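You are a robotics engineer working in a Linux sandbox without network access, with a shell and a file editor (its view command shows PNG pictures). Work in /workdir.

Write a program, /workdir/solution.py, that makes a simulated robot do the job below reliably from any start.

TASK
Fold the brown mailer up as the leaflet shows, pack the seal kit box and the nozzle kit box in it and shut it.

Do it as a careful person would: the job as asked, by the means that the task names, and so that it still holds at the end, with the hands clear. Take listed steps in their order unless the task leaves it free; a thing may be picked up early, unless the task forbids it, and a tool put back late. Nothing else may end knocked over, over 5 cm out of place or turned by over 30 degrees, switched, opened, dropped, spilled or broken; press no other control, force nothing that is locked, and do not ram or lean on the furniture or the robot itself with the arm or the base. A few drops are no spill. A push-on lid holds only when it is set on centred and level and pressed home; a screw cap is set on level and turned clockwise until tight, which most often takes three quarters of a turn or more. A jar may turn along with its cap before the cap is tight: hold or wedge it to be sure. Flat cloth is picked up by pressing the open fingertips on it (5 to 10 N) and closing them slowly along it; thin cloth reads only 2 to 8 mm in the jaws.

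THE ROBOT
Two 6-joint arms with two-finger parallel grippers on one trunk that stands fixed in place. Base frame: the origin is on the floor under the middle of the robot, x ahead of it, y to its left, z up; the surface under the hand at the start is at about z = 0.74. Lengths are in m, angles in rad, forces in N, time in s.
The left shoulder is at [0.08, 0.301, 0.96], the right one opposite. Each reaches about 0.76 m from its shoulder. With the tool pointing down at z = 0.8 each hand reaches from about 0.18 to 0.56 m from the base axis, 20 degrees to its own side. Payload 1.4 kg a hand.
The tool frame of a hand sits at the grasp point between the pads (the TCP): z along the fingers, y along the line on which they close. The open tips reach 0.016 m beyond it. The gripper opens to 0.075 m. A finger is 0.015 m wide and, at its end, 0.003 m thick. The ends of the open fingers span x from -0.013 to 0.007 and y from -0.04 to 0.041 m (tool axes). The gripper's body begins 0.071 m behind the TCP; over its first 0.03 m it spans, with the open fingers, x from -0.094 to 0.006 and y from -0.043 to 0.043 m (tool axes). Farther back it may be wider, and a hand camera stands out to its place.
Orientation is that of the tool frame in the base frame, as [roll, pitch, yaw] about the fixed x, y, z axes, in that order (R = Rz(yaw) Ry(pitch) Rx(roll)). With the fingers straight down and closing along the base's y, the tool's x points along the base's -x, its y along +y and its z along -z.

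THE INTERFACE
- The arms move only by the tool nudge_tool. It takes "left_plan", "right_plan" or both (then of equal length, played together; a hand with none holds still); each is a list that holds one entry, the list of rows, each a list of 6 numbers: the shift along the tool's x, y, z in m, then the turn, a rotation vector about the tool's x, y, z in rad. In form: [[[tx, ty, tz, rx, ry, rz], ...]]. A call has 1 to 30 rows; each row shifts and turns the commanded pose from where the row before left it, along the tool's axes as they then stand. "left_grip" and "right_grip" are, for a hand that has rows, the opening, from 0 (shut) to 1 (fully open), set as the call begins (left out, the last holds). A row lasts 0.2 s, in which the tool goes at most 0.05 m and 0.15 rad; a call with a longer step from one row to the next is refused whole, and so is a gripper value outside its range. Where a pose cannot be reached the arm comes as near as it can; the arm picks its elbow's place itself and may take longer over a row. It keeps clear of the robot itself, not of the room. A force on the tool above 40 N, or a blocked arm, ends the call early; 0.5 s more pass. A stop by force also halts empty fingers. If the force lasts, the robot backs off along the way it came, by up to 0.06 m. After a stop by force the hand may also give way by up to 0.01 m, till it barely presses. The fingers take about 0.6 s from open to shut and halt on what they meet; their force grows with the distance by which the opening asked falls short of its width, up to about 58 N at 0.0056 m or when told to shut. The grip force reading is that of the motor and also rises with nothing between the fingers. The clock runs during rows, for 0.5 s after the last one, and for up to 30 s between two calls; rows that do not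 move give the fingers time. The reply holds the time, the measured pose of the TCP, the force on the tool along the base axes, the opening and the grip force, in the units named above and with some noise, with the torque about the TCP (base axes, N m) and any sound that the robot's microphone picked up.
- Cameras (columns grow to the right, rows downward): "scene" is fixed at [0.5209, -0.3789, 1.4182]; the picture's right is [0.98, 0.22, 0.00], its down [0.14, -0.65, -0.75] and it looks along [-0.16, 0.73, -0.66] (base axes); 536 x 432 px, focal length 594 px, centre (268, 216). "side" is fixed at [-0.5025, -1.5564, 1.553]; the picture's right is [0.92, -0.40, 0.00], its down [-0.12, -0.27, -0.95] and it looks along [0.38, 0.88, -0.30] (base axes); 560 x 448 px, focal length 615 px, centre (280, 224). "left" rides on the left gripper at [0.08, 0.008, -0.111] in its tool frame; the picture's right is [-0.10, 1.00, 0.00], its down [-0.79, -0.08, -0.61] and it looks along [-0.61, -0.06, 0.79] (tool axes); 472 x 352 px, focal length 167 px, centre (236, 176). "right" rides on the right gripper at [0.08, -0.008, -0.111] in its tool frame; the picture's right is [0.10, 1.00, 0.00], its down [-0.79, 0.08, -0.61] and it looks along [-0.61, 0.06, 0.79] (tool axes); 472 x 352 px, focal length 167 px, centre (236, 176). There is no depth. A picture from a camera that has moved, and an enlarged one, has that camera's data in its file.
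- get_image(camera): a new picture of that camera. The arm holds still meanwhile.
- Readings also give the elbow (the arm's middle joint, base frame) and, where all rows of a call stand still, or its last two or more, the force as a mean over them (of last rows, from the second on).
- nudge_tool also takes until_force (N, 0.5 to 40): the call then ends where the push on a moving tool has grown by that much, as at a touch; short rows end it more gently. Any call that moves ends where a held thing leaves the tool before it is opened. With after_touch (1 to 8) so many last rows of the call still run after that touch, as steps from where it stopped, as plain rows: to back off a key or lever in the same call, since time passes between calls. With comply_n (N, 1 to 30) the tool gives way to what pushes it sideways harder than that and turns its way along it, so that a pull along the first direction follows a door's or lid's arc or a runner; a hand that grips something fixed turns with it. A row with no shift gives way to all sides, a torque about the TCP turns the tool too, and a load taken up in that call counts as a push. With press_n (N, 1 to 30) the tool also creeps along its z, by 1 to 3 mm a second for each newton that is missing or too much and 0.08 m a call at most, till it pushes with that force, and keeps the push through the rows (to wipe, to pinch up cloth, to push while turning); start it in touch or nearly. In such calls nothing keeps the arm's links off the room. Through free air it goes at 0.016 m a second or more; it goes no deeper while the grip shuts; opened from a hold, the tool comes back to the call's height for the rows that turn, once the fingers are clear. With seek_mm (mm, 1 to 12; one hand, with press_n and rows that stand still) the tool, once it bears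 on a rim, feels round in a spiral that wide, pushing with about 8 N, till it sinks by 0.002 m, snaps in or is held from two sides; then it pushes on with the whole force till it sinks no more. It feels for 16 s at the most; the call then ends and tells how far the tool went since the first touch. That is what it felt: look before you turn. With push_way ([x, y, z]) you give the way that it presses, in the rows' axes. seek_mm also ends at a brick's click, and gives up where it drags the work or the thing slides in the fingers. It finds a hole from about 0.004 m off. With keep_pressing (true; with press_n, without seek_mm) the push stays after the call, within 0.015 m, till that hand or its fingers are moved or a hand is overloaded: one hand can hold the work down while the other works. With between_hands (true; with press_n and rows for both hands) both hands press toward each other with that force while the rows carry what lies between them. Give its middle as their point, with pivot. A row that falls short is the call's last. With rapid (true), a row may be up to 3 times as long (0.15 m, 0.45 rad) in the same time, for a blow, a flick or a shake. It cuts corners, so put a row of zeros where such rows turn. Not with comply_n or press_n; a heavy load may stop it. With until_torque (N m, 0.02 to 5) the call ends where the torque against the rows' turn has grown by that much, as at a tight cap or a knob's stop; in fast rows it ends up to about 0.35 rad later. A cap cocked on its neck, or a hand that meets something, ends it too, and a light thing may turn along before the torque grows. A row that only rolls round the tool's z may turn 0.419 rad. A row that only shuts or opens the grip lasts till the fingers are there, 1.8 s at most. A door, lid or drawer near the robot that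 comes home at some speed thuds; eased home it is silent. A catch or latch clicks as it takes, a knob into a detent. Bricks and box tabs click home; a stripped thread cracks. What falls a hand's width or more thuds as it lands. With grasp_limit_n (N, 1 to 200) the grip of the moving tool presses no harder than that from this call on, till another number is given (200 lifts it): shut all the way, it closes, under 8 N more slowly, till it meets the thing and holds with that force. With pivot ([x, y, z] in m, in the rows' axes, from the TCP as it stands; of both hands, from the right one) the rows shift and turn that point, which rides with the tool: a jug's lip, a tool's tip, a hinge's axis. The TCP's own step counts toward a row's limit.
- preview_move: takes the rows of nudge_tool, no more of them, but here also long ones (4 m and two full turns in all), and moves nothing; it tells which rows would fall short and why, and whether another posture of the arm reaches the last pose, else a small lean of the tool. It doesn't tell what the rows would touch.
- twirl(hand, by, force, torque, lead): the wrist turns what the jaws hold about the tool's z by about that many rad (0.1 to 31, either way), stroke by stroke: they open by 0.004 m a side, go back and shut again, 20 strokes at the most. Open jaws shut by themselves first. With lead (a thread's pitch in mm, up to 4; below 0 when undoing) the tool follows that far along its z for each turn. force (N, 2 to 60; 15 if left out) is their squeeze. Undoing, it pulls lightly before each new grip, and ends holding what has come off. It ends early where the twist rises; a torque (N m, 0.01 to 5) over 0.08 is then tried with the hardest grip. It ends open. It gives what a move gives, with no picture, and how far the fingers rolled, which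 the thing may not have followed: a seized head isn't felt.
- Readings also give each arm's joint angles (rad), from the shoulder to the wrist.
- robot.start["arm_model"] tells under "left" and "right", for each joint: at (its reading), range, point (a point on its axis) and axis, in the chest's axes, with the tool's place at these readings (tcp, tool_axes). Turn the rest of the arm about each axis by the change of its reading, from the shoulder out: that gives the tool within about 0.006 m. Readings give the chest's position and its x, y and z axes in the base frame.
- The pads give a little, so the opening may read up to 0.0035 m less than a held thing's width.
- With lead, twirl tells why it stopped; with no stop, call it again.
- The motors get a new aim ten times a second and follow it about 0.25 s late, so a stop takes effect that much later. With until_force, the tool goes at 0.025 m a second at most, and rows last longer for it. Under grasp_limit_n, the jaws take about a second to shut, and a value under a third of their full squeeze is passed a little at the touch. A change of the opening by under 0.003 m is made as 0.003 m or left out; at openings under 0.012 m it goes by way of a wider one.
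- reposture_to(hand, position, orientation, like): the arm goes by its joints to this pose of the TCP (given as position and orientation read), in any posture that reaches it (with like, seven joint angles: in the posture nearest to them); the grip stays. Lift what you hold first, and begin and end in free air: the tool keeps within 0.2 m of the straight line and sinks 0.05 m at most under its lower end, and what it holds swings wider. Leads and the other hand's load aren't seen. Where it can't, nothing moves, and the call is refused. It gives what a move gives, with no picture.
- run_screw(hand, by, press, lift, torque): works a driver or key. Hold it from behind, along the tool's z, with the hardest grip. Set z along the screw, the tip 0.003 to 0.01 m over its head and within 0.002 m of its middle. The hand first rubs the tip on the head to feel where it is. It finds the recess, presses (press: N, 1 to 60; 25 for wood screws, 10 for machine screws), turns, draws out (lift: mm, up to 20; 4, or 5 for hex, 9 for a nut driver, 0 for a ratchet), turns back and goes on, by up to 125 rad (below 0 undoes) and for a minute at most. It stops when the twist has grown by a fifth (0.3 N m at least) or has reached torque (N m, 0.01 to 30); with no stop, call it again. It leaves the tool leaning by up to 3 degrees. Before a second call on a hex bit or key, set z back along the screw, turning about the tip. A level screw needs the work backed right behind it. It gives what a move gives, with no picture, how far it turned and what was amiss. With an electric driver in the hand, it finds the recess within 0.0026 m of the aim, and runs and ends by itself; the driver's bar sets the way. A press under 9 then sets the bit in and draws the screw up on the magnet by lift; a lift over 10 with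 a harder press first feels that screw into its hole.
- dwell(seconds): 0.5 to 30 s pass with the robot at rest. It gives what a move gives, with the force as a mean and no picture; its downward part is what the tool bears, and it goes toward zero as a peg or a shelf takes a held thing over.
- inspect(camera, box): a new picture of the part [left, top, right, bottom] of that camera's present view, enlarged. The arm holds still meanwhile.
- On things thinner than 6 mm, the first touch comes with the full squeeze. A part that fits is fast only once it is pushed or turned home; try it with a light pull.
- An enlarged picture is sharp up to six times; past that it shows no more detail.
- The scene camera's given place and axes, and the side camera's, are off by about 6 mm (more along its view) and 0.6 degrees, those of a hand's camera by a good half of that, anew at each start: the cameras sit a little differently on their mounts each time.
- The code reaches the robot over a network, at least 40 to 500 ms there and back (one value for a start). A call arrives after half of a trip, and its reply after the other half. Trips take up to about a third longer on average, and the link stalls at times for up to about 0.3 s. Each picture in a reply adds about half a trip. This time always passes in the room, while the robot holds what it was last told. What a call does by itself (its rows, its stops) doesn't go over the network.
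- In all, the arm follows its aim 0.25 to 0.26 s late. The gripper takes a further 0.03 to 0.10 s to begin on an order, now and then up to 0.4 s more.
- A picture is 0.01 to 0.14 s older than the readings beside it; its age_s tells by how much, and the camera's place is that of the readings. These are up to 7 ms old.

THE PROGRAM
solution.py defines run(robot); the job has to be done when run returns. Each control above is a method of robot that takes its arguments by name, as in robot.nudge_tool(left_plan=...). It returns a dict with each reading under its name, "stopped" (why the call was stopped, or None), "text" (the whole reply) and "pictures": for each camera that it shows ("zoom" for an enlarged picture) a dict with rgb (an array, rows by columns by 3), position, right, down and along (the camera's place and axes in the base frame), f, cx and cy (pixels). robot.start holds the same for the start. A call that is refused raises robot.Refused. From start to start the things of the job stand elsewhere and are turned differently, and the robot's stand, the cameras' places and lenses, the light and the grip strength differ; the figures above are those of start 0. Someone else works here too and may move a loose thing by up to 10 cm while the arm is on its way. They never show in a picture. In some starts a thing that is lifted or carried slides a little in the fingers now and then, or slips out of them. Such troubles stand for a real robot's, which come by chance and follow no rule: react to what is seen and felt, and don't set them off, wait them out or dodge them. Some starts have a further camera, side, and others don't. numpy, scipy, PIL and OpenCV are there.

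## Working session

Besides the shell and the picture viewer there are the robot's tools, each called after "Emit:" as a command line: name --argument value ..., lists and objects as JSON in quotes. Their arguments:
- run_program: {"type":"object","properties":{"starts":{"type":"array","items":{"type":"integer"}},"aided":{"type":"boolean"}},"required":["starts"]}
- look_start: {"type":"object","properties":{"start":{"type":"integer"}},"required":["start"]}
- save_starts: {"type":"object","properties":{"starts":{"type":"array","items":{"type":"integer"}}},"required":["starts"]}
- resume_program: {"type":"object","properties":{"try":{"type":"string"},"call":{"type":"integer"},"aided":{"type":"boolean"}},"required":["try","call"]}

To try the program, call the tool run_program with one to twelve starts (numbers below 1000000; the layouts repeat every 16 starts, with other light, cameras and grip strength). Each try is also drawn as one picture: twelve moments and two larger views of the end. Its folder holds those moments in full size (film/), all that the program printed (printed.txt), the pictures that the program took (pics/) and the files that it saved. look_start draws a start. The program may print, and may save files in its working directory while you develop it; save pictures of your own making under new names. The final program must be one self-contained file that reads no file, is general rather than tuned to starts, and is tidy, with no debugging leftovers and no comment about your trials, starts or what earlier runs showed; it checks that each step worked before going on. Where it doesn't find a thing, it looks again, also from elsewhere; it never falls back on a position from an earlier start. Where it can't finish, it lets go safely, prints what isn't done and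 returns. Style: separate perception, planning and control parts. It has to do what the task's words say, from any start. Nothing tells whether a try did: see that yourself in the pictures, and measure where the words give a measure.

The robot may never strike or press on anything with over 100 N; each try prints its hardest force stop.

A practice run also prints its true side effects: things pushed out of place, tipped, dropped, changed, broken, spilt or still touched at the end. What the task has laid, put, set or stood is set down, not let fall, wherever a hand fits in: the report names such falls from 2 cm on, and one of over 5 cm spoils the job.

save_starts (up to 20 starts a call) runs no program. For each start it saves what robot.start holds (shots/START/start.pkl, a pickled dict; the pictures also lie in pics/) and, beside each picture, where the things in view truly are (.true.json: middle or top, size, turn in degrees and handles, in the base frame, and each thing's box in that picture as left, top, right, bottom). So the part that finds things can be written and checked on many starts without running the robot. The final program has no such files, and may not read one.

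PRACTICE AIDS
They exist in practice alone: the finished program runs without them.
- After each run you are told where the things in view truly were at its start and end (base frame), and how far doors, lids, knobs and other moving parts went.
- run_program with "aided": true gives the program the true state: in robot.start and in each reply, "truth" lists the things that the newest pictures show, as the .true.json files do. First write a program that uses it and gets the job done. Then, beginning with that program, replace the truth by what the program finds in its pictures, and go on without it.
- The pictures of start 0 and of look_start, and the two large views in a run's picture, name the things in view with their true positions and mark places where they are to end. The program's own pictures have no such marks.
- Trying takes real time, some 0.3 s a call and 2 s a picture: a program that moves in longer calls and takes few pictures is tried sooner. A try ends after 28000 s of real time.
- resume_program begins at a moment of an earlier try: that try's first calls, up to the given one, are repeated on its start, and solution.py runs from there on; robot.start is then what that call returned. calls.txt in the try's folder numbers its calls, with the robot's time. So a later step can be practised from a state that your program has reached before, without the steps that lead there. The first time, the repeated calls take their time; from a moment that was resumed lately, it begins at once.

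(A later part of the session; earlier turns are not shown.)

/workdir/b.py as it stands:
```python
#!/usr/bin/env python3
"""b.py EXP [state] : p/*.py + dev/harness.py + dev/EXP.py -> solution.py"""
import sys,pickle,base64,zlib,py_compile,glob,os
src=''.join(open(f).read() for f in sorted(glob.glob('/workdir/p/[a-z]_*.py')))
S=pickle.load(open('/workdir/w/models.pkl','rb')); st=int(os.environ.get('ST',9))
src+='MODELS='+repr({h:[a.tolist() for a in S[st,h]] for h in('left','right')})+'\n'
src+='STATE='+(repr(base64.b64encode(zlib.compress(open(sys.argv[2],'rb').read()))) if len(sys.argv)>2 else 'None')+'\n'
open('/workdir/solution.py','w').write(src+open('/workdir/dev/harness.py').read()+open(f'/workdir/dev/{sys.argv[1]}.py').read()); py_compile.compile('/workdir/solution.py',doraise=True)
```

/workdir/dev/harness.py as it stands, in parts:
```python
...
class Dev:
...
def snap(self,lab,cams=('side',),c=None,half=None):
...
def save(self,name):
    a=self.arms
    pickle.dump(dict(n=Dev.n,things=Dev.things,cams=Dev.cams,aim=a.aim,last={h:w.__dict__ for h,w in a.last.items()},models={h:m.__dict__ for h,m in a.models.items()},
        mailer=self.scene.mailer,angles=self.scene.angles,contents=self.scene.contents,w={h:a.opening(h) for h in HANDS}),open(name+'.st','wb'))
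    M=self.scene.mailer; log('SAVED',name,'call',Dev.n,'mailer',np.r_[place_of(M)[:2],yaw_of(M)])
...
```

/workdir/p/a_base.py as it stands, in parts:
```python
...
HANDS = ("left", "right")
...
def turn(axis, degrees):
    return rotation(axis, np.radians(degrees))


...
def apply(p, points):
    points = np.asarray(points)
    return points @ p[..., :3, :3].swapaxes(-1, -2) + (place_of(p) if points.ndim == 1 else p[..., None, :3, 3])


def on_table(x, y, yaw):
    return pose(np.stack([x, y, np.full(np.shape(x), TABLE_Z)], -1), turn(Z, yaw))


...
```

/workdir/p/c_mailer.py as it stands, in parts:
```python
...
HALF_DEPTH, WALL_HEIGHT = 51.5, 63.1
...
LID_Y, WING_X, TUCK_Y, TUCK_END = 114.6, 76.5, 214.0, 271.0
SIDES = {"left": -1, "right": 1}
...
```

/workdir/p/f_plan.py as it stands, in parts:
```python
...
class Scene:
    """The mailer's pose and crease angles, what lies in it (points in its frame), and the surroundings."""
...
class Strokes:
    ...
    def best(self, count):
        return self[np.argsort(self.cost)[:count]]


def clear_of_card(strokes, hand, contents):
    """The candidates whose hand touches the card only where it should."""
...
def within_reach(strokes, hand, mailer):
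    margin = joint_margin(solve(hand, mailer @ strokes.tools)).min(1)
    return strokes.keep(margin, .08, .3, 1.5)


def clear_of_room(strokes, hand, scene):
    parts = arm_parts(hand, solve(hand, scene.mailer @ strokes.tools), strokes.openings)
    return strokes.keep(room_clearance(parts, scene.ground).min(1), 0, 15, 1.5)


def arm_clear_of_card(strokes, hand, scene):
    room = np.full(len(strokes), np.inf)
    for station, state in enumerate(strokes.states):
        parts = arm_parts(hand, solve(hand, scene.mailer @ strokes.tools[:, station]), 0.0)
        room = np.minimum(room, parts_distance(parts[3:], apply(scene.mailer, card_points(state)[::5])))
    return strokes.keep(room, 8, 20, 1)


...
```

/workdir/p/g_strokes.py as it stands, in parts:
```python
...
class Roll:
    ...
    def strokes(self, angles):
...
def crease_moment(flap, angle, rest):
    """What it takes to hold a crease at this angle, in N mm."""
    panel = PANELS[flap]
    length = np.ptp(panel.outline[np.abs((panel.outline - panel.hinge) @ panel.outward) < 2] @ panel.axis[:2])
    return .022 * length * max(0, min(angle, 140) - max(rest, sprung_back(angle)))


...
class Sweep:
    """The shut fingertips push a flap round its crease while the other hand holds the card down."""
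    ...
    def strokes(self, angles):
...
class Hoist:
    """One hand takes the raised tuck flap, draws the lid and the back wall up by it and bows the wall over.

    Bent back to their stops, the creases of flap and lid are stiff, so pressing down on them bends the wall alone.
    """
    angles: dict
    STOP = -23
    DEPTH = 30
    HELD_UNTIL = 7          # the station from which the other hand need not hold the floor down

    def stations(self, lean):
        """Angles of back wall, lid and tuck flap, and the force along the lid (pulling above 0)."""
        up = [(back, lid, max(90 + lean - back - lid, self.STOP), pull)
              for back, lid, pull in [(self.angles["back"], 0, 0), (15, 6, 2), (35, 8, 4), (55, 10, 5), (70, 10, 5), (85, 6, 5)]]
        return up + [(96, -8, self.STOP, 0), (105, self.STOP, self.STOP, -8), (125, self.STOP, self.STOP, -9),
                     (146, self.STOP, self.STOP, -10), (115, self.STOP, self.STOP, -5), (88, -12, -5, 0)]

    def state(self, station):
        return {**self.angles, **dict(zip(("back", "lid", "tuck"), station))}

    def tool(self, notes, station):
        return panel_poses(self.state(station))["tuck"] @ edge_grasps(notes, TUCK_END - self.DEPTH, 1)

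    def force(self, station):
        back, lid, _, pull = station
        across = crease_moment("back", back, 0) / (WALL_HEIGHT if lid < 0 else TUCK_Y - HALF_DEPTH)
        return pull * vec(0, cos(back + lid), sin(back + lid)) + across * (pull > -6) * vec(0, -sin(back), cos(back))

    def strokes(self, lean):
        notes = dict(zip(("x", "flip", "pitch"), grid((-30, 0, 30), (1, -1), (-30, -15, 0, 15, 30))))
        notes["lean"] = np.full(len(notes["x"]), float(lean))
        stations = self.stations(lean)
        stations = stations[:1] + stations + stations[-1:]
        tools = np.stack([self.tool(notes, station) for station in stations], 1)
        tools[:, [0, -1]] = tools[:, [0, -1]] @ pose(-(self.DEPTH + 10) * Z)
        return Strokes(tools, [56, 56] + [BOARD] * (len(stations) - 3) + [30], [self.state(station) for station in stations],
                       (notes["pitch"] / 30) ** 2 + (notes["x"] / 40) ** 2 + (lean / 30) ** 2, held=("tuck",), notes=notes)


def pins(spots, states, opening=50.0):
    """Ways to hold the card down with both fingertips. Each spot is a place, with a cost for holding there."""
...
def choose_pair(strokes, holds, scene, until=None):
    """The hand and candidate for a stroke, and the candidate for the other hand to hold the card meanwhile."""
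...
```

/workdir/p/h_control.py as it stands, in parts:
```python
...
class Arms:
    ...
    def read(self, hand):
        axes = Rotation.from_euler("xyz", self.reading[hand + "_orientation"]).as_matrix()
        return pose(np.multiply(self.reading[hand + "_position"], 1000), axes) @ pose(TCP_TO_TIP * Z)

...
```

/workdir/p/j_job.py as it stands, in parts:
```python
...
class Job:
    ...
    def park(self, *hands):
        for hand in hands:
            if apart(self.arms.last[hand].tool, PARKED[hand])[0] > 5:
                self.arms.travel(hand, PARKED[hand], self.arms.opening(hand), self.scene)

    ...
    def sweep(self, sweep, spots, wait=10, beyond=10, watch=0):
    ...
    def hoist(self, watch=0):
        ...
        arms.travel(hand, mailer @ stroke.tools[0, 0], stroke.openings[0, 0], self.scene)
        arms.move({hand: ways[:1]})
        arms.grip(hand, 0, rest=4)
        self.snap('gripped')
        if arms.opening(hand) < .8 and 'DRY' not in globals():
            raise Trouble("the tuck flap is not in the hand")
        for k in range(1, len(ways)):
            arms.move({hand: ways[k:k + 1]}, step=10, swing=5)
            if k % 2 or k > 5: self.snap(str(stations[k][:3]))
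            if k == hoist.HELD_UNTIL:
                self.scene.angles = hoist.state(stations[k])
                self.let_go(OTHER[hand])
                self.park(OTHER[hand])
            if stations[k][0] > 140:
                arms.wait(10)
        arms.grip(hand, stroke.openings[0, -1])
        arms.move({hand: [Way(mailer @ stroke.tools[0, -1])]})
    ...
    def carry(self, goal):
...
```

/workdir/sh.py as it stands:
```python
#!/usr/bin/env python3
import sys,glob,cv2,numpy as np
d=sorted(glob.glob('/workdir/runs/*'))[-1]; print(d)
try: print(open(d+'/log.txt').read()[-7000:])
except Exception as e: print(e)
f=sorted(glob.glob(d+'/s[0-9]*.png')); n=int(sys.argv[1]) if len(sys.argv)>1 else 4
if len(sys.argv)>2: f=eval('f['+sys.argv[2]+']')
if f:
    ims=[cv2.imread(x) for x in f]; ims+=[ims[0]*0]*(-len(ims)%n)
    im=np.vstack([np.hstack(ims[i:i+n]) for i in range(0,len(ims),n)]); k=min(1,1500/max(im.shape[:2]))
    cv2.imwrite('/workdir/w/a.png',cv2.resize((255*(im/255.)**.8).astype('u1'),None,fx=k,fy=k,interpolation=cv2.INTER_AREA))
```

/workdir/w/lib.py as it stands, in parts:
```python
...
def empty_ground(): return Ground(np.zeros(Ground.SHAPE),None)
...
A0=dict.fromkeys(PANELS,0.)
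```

```bash
cd /workdir; ./sh.py 5 | sed 's/L \[-6[^R]*R/R/'
```

```text
/workdir/runs/032_start9
roll tuck right {'spot': 35.0, 'flip': 1.0, 'pitch': 5.0} [0.]
[46] rest 0 w0 66.1 tips [ 31.8 203.6   2.6] [ 31.5 254.5  36.4] z [ -4.5  31.6 -47.6] w 61.1 g 5.4 F [ 3.6 -3.6 17.5]
[51] rest 16 w0 66.5 tips [ 27.3 203.    3.3] [ 28.  236.3  41.6] z [ -5.5  43.1 -37.4] w 50.8 g 9.0 F [ 2.  -4.  15.4]
[56] rest 36 w0 55.4 tips [ 27.9 194.9   2.7] [ 28.  212.8  23. ] z [ -5.4  42.9 -37.6] w 27.1 g 0.0 F [-0.8 -5.5 16.3]
[58] held R [ 27.5 196.8   2.5] err[-1.5  0.8 -1.9] F[ 1.1  2.5 20.7] w2.7
       dM=[ -0.4 -11.2   0.2] tilt=0 tuck=136
[63] released R [ 28.9 243.6  22.5] err[-0.7  0.3  3.3] F[ 2.8 -2.   0.7] w74.8
       dM=[0. 0. 0.] tilt=0 tuck=80
SAVED tuck call 64 mailer [ 380.1  -30.9 -138. ]
   options left 0 [] 0
   options right 11 [0.6] 36
hoist right {'x': 0.0, 'flip': 1.0, 'pitch': -15.0, 'lean': 0.0} [0.6] hold [-64.2 -18.    4.6] [ 1.  -0.   0.3] [ 0.3 -0.  -1. ] [1.1]
[76] gripped R [  1.3 213.7  31.3] err[ 1.3 -0.3  2.8] F[ 1.5 -0.9  2. ] w2.1
       dM=[-0.1  0.3  0.2] tilt=0 tuck=89 lfe=-1 front=79
[78] (15, 6, 69.0) R [  1.  209.3  74.4] err[ 1.   4.1 -6. ] F[-8.2  3.7 -3.9] w1.9
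       dM=[-0.2  0.3  0.3] tilt=0 tuck=72 lfe=-1 lid=6 front=79 back=11
[81] (55, 10, 25.0) R [  0.1 137.5 167.7] err[ 0.1  7.8 -2.6] F[ 1.4  0.2 -5.2] w1.9
       dM=[-0.3  0.2  0.5] tilt=1 tuck=31 lfe=-1 front=79 lid=8 back=52 rfe=-1
[84] (85, 6, -1.0) R [  0.8  58.9 193.1] err[0.8 3.6 2.3] F[-3.3  3.1 -1.3] w1.9
       dM=[-0.4  0.3  0.4] tilt=0 tuck=2 lfe=-1 front=79 lid=7 back=82 rfe=-1
[86] (96, -8, -23) R [  1.7  55.5 190.3] err[ 1.7 -4.3  2.3] F[ 8.5 -2.7 -3.1] w2.1
       dM=[-0.4  0.3  0.4] tilt=0 tuck=-29 lfe=-1 front=79 lid=6 back=88 rfe=-1
[88] (105, -23, -23) R [  1.2  66.4 187.3] err[1.2 3.5 3.3] F[ 7.6 -1.7  7.9] w2.1
       dM=[-0.1  0.2  0.3] tilt=0 tuck=-32 lfe=-1 front=79 lid=7 back=85 rfe=-1
[93] (125, -23, -23) R [  2.1  -3.  176.9] err[ 2.1 -2.8 -0. ] F[ 1.9 -1.7  8.1] w2.1
       dM=[-0.4  3.8  1.5] tilt=0 tuck=-40 lid=8 back=109 front=79 rfe=-1 lfe=-1
[95] (146, -23, -23) R [ -0.  -34.6 137. ] err[-0.  25.  -9.7] F[5.8 0.4 1.4] w1.9
       dM=[-1.9 42.2 -1. ] tilt=1 tuck=-37 lid=7 front=79 rfe=-1 lfe=-1 back=135 lbe=-1 lo=1
[98] (115, -23, -23) R [  0.8  28.8 169.9] err[  0.8  -2.3 -13.3] F[ 3.  -1.2  0.9] w1.9
       dM=[-1.1 51.6  0.4] tilt=1 tuck=-51 lid=2 front=79 back=119 lbe=-1 lo=1
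[100] (88, -12, -5) R [ -0.6  74.  190. ] err[ -0.6 -12.5   3.5] F[ 4.2 -1.5 -0.3] w1.9
       dM=[-3.9 30.8  0.2] tilt=0 tuck=-28 lid=2 back=95 front=79 lbe=-1
[105] released R [ 12.5  66.9 222.5] err[-2.1 -1.3 -0.6] F[ 4.1 -1.8 -2.6] w30.0
       dM=[-0.  0. -0.] tilt=0 tuck=-5 lid=2 back=83 lbe=-1 front=79
SAVED back call 106 mailer [ 403.6  -51.2 -137.8]
took 117.71
```

View /workdir/w/a.png

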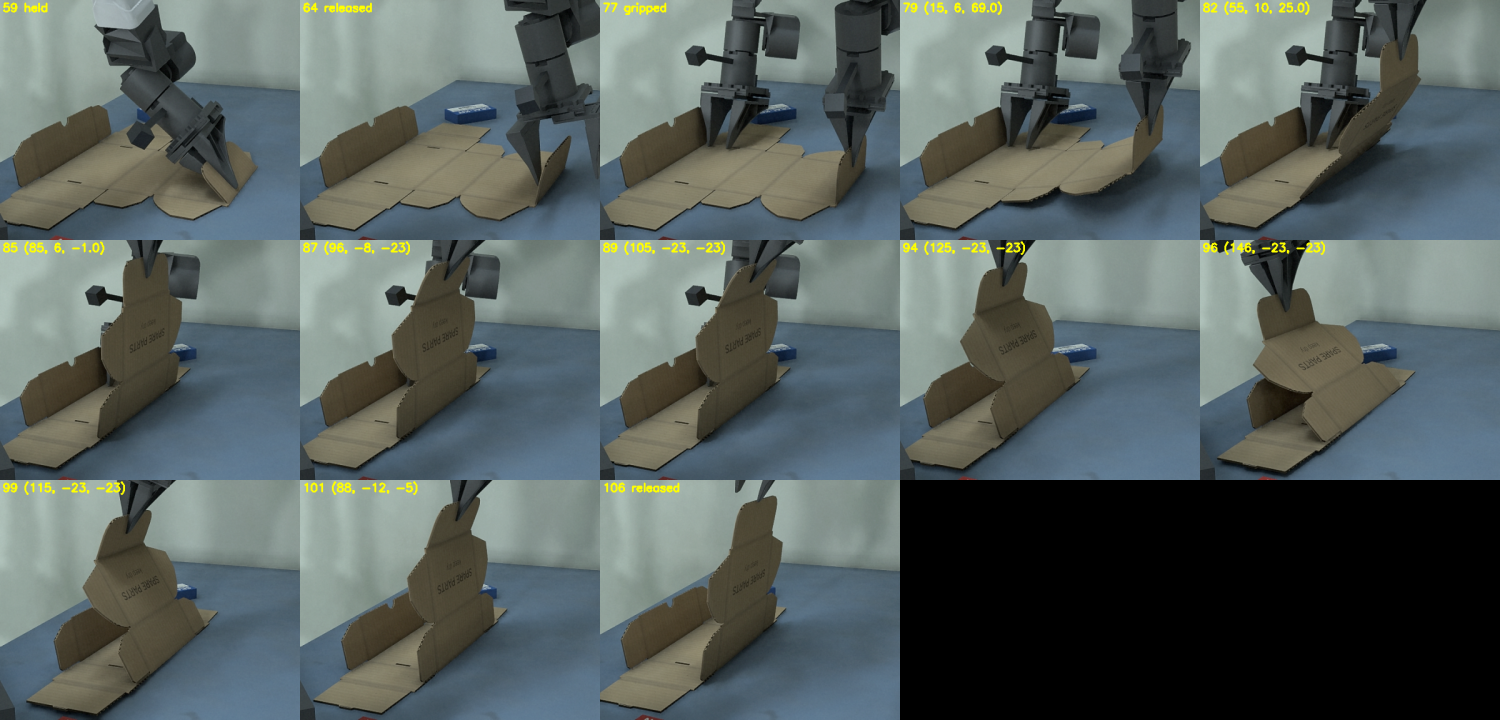

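```bash
cd /workdir
python3 - <<'E'
s=open('p/g_strokes.py').read()
a=s.index('''    Bent back to their stops'''); b=s.index('''    def state(self, station):''')
s=s[:a].rstrip()+'''
    """
    angles: dict
    DEPTH = 30
    HELD_UNTIL = 5          # the station from which the other hand need not hold the floor down

    def stations(self, lean):
        """Angles of back wall, lid and tuck flap, and the force along the lid (pulling above 0)."""
        way = [(self.angles["back"], 0, lean, 0), (15, 6, lean, 2), (35, 7, lean, 3), (55, 7, lean, 4), (72, 7, lean, 4), (84, 6, 0, 1),
               (105, 7, 0, -4), (125, 7, 8, -3), (143, 7, 20, -2), (115, 5, 12, -2), (86, 0, 12, 0)]
        return [(back, lid, 90 + lean - back - lid, pull) for back, lid, lean, pull in way]

'''+s[b:]
s=s.replace('''bows the wall over.
    """''','''bows the wall over."""''')
a=s.index('''        across = crease_moment("back"'''); b=s.index('''    def strokes(self, lean):''')
s=s[:a]+'''        across = 1.4 * crease_moment("back", back, 0) / (TUCK_Y - HALF_DEPTH) * (pull != 0)
        return apply(turn(X, back + lid), (0, pull, across))

'''+s[b:]
open('p/g_strokes.py','w').write(s)
s=open('p/j_job.py').read()
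s=s.replace("pull=5)","pull=3)").replace("""            if k % 2 or k > 5: self.snap(str(stations[k][:3]))""","""            if watch and k > 4: self.snap(str(stations[k][:3]))""")
open('p/j_job.py','w').write(s)
E
cat >> w/lib.py <<'E'
def log(*a): pass
def pmap(strokes,holds,yaws=(-75,-90,-105,-120,-135,-150),xs=(340,400),ys=(-120,-40,40),until=None):
    G=empty_ground(); global clear_of_card
    pre={(id(k),h):clear_of_card(k,h,np.zeros((0,3))) for k in(strokes,holds) for h in HANDS}
    print('yaw  ',[(x,y) for y in ys for x in xs],[len(v) for v in pre.values()])
    global feasible; keep=feasible
    def feasible(st,hand,scene):
        a=pre[id(st),hand]
        if len(a): a=within_reach(a,hand,scene.mailer).best(300)
        if len(a): a=clear_of_room(a,hand,scene)
        if len(a): a=arm_clear_of_card(a,hand,scene)
        return a.best(300)
    for yaw in yaws:
        c=[]
        for y in ys:
            for x in xs:
                try: h,a,b=choose_pair(strokes,holds,Scene(on_table(x,y,yaw),None,G),until); c.append(f'{h[0]}{a.cost[0]+b.cost[0]:.1f}')
                except Trouble: c.append(' .  ')
        print(f'{yaw:5d}',' '.join(c),flush=True)
    feasible=keep
E
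cat > w/u1.py <<'E'
exec(open('w/lib.py').read())
A={**A0,'front':80,'back':83,'lid':0,'tuck':-5}
for name,y in (('left front ear',-1),('left back ear',1)):
    st=Sweep(name,((-120,66*y),(-120,76*y)),0,140,(0,.35,.7)).strokes(A)
    spots=[(x,yy,0) for x in(0,40,70) for yy in(-15,0)]+[(120,-10,.3),(170,-10,.5)]
    print(name); pmap(st,pins(spots,st.states[1::2]))
E
time python3 w/u1.py
```

```text
left front ear
yaw   [(340, -120), (400, -120), (340, -40), (400, -40), (340, 40), (400, 40)] [351, 351, 267, 263]
  -75  .   l2.2  .   l2.3  .    .  
  -90 l3.0 l2.1 l3.5 l2.4  .   l1.8
 -105 l3.6 l1.0 l1.5 l1.2 l1.0 l0.8
 -120 l0.8 l0.9 l0.7 l0.7 l0.7 l0.6
 -135 l0.6 l1.1 l0.6 l0.8 l0.6 l0.7
 -150 l1.2 l2.6 l1.0 l1.7 l0.9 l1.3
left back ear
yaw   [(340, -120), (400, -120), (340, -40), (400, -40), (340, 40), (400, 40)] [93, 100, 266, 263]
  -75 l2.1 l1.9 l2.0 l2.0 l2.0 l1.9
  -90 l2.0 l2.0 l1.8 l1.4 l1.2 l1.2
 -105 l2.4  .   l1.7  .   l1.4  .  
 -120  .    .    .    .    .    .  
 -135  .    .    .    .    .    .  
 -150  .    .    .    .    .    .  
real	0m5.418s
user	0m5.082s
sys	0m0.148s
```

```bash
cd /workdir; cat > dev/e3.py <<'E'
def main(j):
    Dev.c,Dev.half=(0,0,60),150
    j.carry(on_table(395,-10,-90)); j.save('carried')
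    for name in ('left front ear','left back ear','right front ear','right back ear'):
        s=SIDES[name.split()[0]]; y=-1 if 'front' in name else 1
        spots=[(-s*x,yy,0) for x in(0,40,70) for yy in(-15,0)]+[(-s*120,-10,.3),(-s*170,-10,.5)]
        j.sweep(Sweep(name,((s*120,66*y),(s*120,76*y)),0,140,(0,.35,.7)),spots)
    j.park(*HANDS); j.snap('ears',('side','scene')); j.save('ears')
E
./b.py e3 runs/032_start9/back.st && ./dry.py
```

```text
carry left {'x': -28.0, 'flip': -1.0, 'pitch': 0.0} [0.1]
SAVED carried call 120 mailer [395. -10. -90.]
   options left 9 [2.2] 149
   options right 0 [] 0
sweep left front ear left [-120.  -66.] 0.35 z [ 0.1  0.6 -0.8] x [ 1.  -0.2 -0.1] [2.2] hold [120. -10.   3.] [-1.  -0.3 -0. ] [0.4]
   options left 4 [3.] 149
   options right 0 [] 0
sweep left back ear left [-120.   66.] 0.7 z [ 0.6 -0.2 -0.8] x [-0.3 -1.   0.1] [3.] hold [170. -10.   3.] [-0.7 -0.7 -0. ] [0.5]
   options left 0 [] 0
   options right 8 [2.1] 107
sweep right front ear right [120. -66.] 0.7 z [ 0.2  0.7 -0.6] x [-0.8 -0.3 -0.5] [2.1] hold [-120.  -10.    3.] [ 1.  -0.3 -0. ] [0.4]
   options left 0 [] 0
   options right 0 [] 0
ABORT the arms cannot make the stroke together
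took 7.46
```

Emit:
resume_program --try "runs/032_start9" --call 106 --aided true

```text
start 9: the program ran to its end; ended at 206 s after 3 calls; force stops 0; side effects: none; picture: runs/033_start9/film.png
truly, at the start (base frame, m): brown mailer middle [0.389, -0.088, 0.741], turned -99.0 degrees; seal kit box middle [0.572, 0.161, 0.75], turned -174.0 degrees; brown mailer inside top [0.393, -0.089, 0.743], turned -99.0 degrees; nozzle kit box middle [0.255, -0.316, 0.75], turned -52.0 degrees; brown mailer right wall top middle [0.365, -0.241, 0.741], turned to -0.0 degrees (shut 90.0, open 0.0); brown mailer right inner wall middle [0.36, -0.275, 0.741], turned to -0.0 degrees (shut 90.0, open 0.0); brown mailer right front ear middle [0.292, -0.182, 0.741], turned to -0.0 degrees (shut 90.0, open 0.0); brown mailer right outer wall middle [0.371, -0.207, 0.741], turned to -0.0 degrees (shut 90.0, open 0.0); brown mailer right back ear middle [0.453, -0.207, 0.741], turned to 0.0 degrees (shut 90.0, open 0.0); brown mailer front wall middle [0.308, -0.075, 0.741], turned to 0.0 degrees (shut 90.0, open 0.0); inlet valve middle [0.182, -0.37, 0.753], turned -135.0 degrees; inlet valve middle [0.224, -0.412, 0.753], turned -110.0 degrees; brown mailer back wall middle [0.471, -0.101, 0.741], turned to -0.0 degrees (shut 90.0, open 0.0); inlet valve middle [0.267, -0.455, 0.753], turned -85.0 degrees; brown mailer right lid wing middle [0.536, -0.213, 0.741], turned to 0.0 degrees (shut 90.0, open 0.0); brown mailer left front ear middle [0.325, 0.031, 0.741], turned to -0.0 degrees (shut 90.0, open 0.0)
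truly, at the end (base frame, m): brown mailer middle [0.404, -0.051, 0.741], turned -138.0 degrees; seal kit box middle [0.573, 0.162, 0.75], turned -174.0 degrees; brown mailer inside top [0.406, -0.054, 0.743], turned -138.0 degrees; nozzle kit box middle [0.255, -0.316, 0.75], turned -52.0 degrees; brown mailer tuck flap middle [0.466, -0.12, 0.928], turned to -5.2 degrees (shut 90.0, open 0.0); brown mailer lid middle [0.454, -0.107, 0.852], turned to 1.3 degrees (shut 90.0, open 0.0); brown mailer right lid wing middle [0.38, -0.174, 0.852], turned to 0.3 degrees (shut 90.0, open 0.0); brown mailer left lid wing middle [0.528, -0.039, 0.852], turned to 0.3 degrees (shut 90.0, open 0.0); brown mailer back wall middle [0.443, -0.094, 0.772], turned to 77.5 degrees (shut 90.0, open 0.0); brown mailer right back ear middle [0.363, -0.167, 0.771], turned to -0.9 degrees (shut 90.0, open 0.0); brown mailer left back ear middle [0.523, -0.022, 0.771], turned to -1.4 degrees (shut 90.0, open 0.0); brown mailer front wall middle [0.365, -0.009, 0.772], turned to 78.9 degrees (shut 90.0, open 0.0); brown mailer right front ear middle [0.285, -0.081, 0.771], turned to -0.9 degrees (shut 90.0, open 0.0); brown mailer right outer wall middle [0.315, -0.132, 0.742], turned to 0.1 degrees (shut 90.0, open 0.0); brown mailer left front ear middle [0.444, 0.064, 0.771], turned to -0.9 degrees (shut 90.0, open 0.0); brown mailer right wall top middle [0.289, -0.155, 0.742], turned to -0.1 degrees (shut 90.0, open 0.0)
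truly, parts that move: brown mailer right wall top turns from 90 (shut) to 0 (open) degrees: -0 at the start, -0.1 to -0 on the way, -0.1 at the end; brown mailer right inner wall turns from 90 (shut) to 0 (open) degrees: -0 at the start, -0.1 to -0 on the way, -0 at the end; brown mailer right front ear turns from 90 (shut) to 0 (open) degrees: -0 at the start, -1 to -0 on the way, -0.9 at the end; brown mailer right outer wall turns from 90 (shut) to 0 (open) degrees: -0 at the start, -0.2 to 0.5 on the way, 0.1 at the end; brown mailer right back ear turns from 90 (shut) to 0 (open) degrees: 0 at the start, -0.9 to 0.3 on the way, -0.9 at the end; brown mailer front wall turns from 90 (shut) to 0 (open) degrees: 0 at the start, 0 to 79.6 on the way, 78.9 at the end; brown mailer back wall turns from 90 (shut) to 0 (open) degrees: -0 at the start, -0 to 134.7 on the way, 77.5 at the end; brown mailer right lid wing turns from 90 (shut) to 0 (open) degrees: 0 at the start, 0 to 0.3 on the way, 0.3 at the end
```

```bash
cd /workdir; ./sh.py 5 | grep -v '^ *options\|^sweep'
```

```text
/workdir/runs/033_start9
carry left {'x': -28.0, 'flip': -1.0, 'pitch': 0.0} [0.1]
   ! 107 right hand out of reach, approached as far as the arm can: row 1 (row 1: joint 4 at its end (1 is at the shoulder); short by 0.007 m and 0.0 rad)
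ABORT a move ended early: out of reach
[107] abort R [ 14.4  67.7 225.9] err[0. 0. 0.] F[ 1.5 -1.2 -0.8] w30.0
       dM=[0.2 0.  0. ] tilt=0 tuck=-5 lid=1 back=78 lbe=-1 front=79
took 2.68
```

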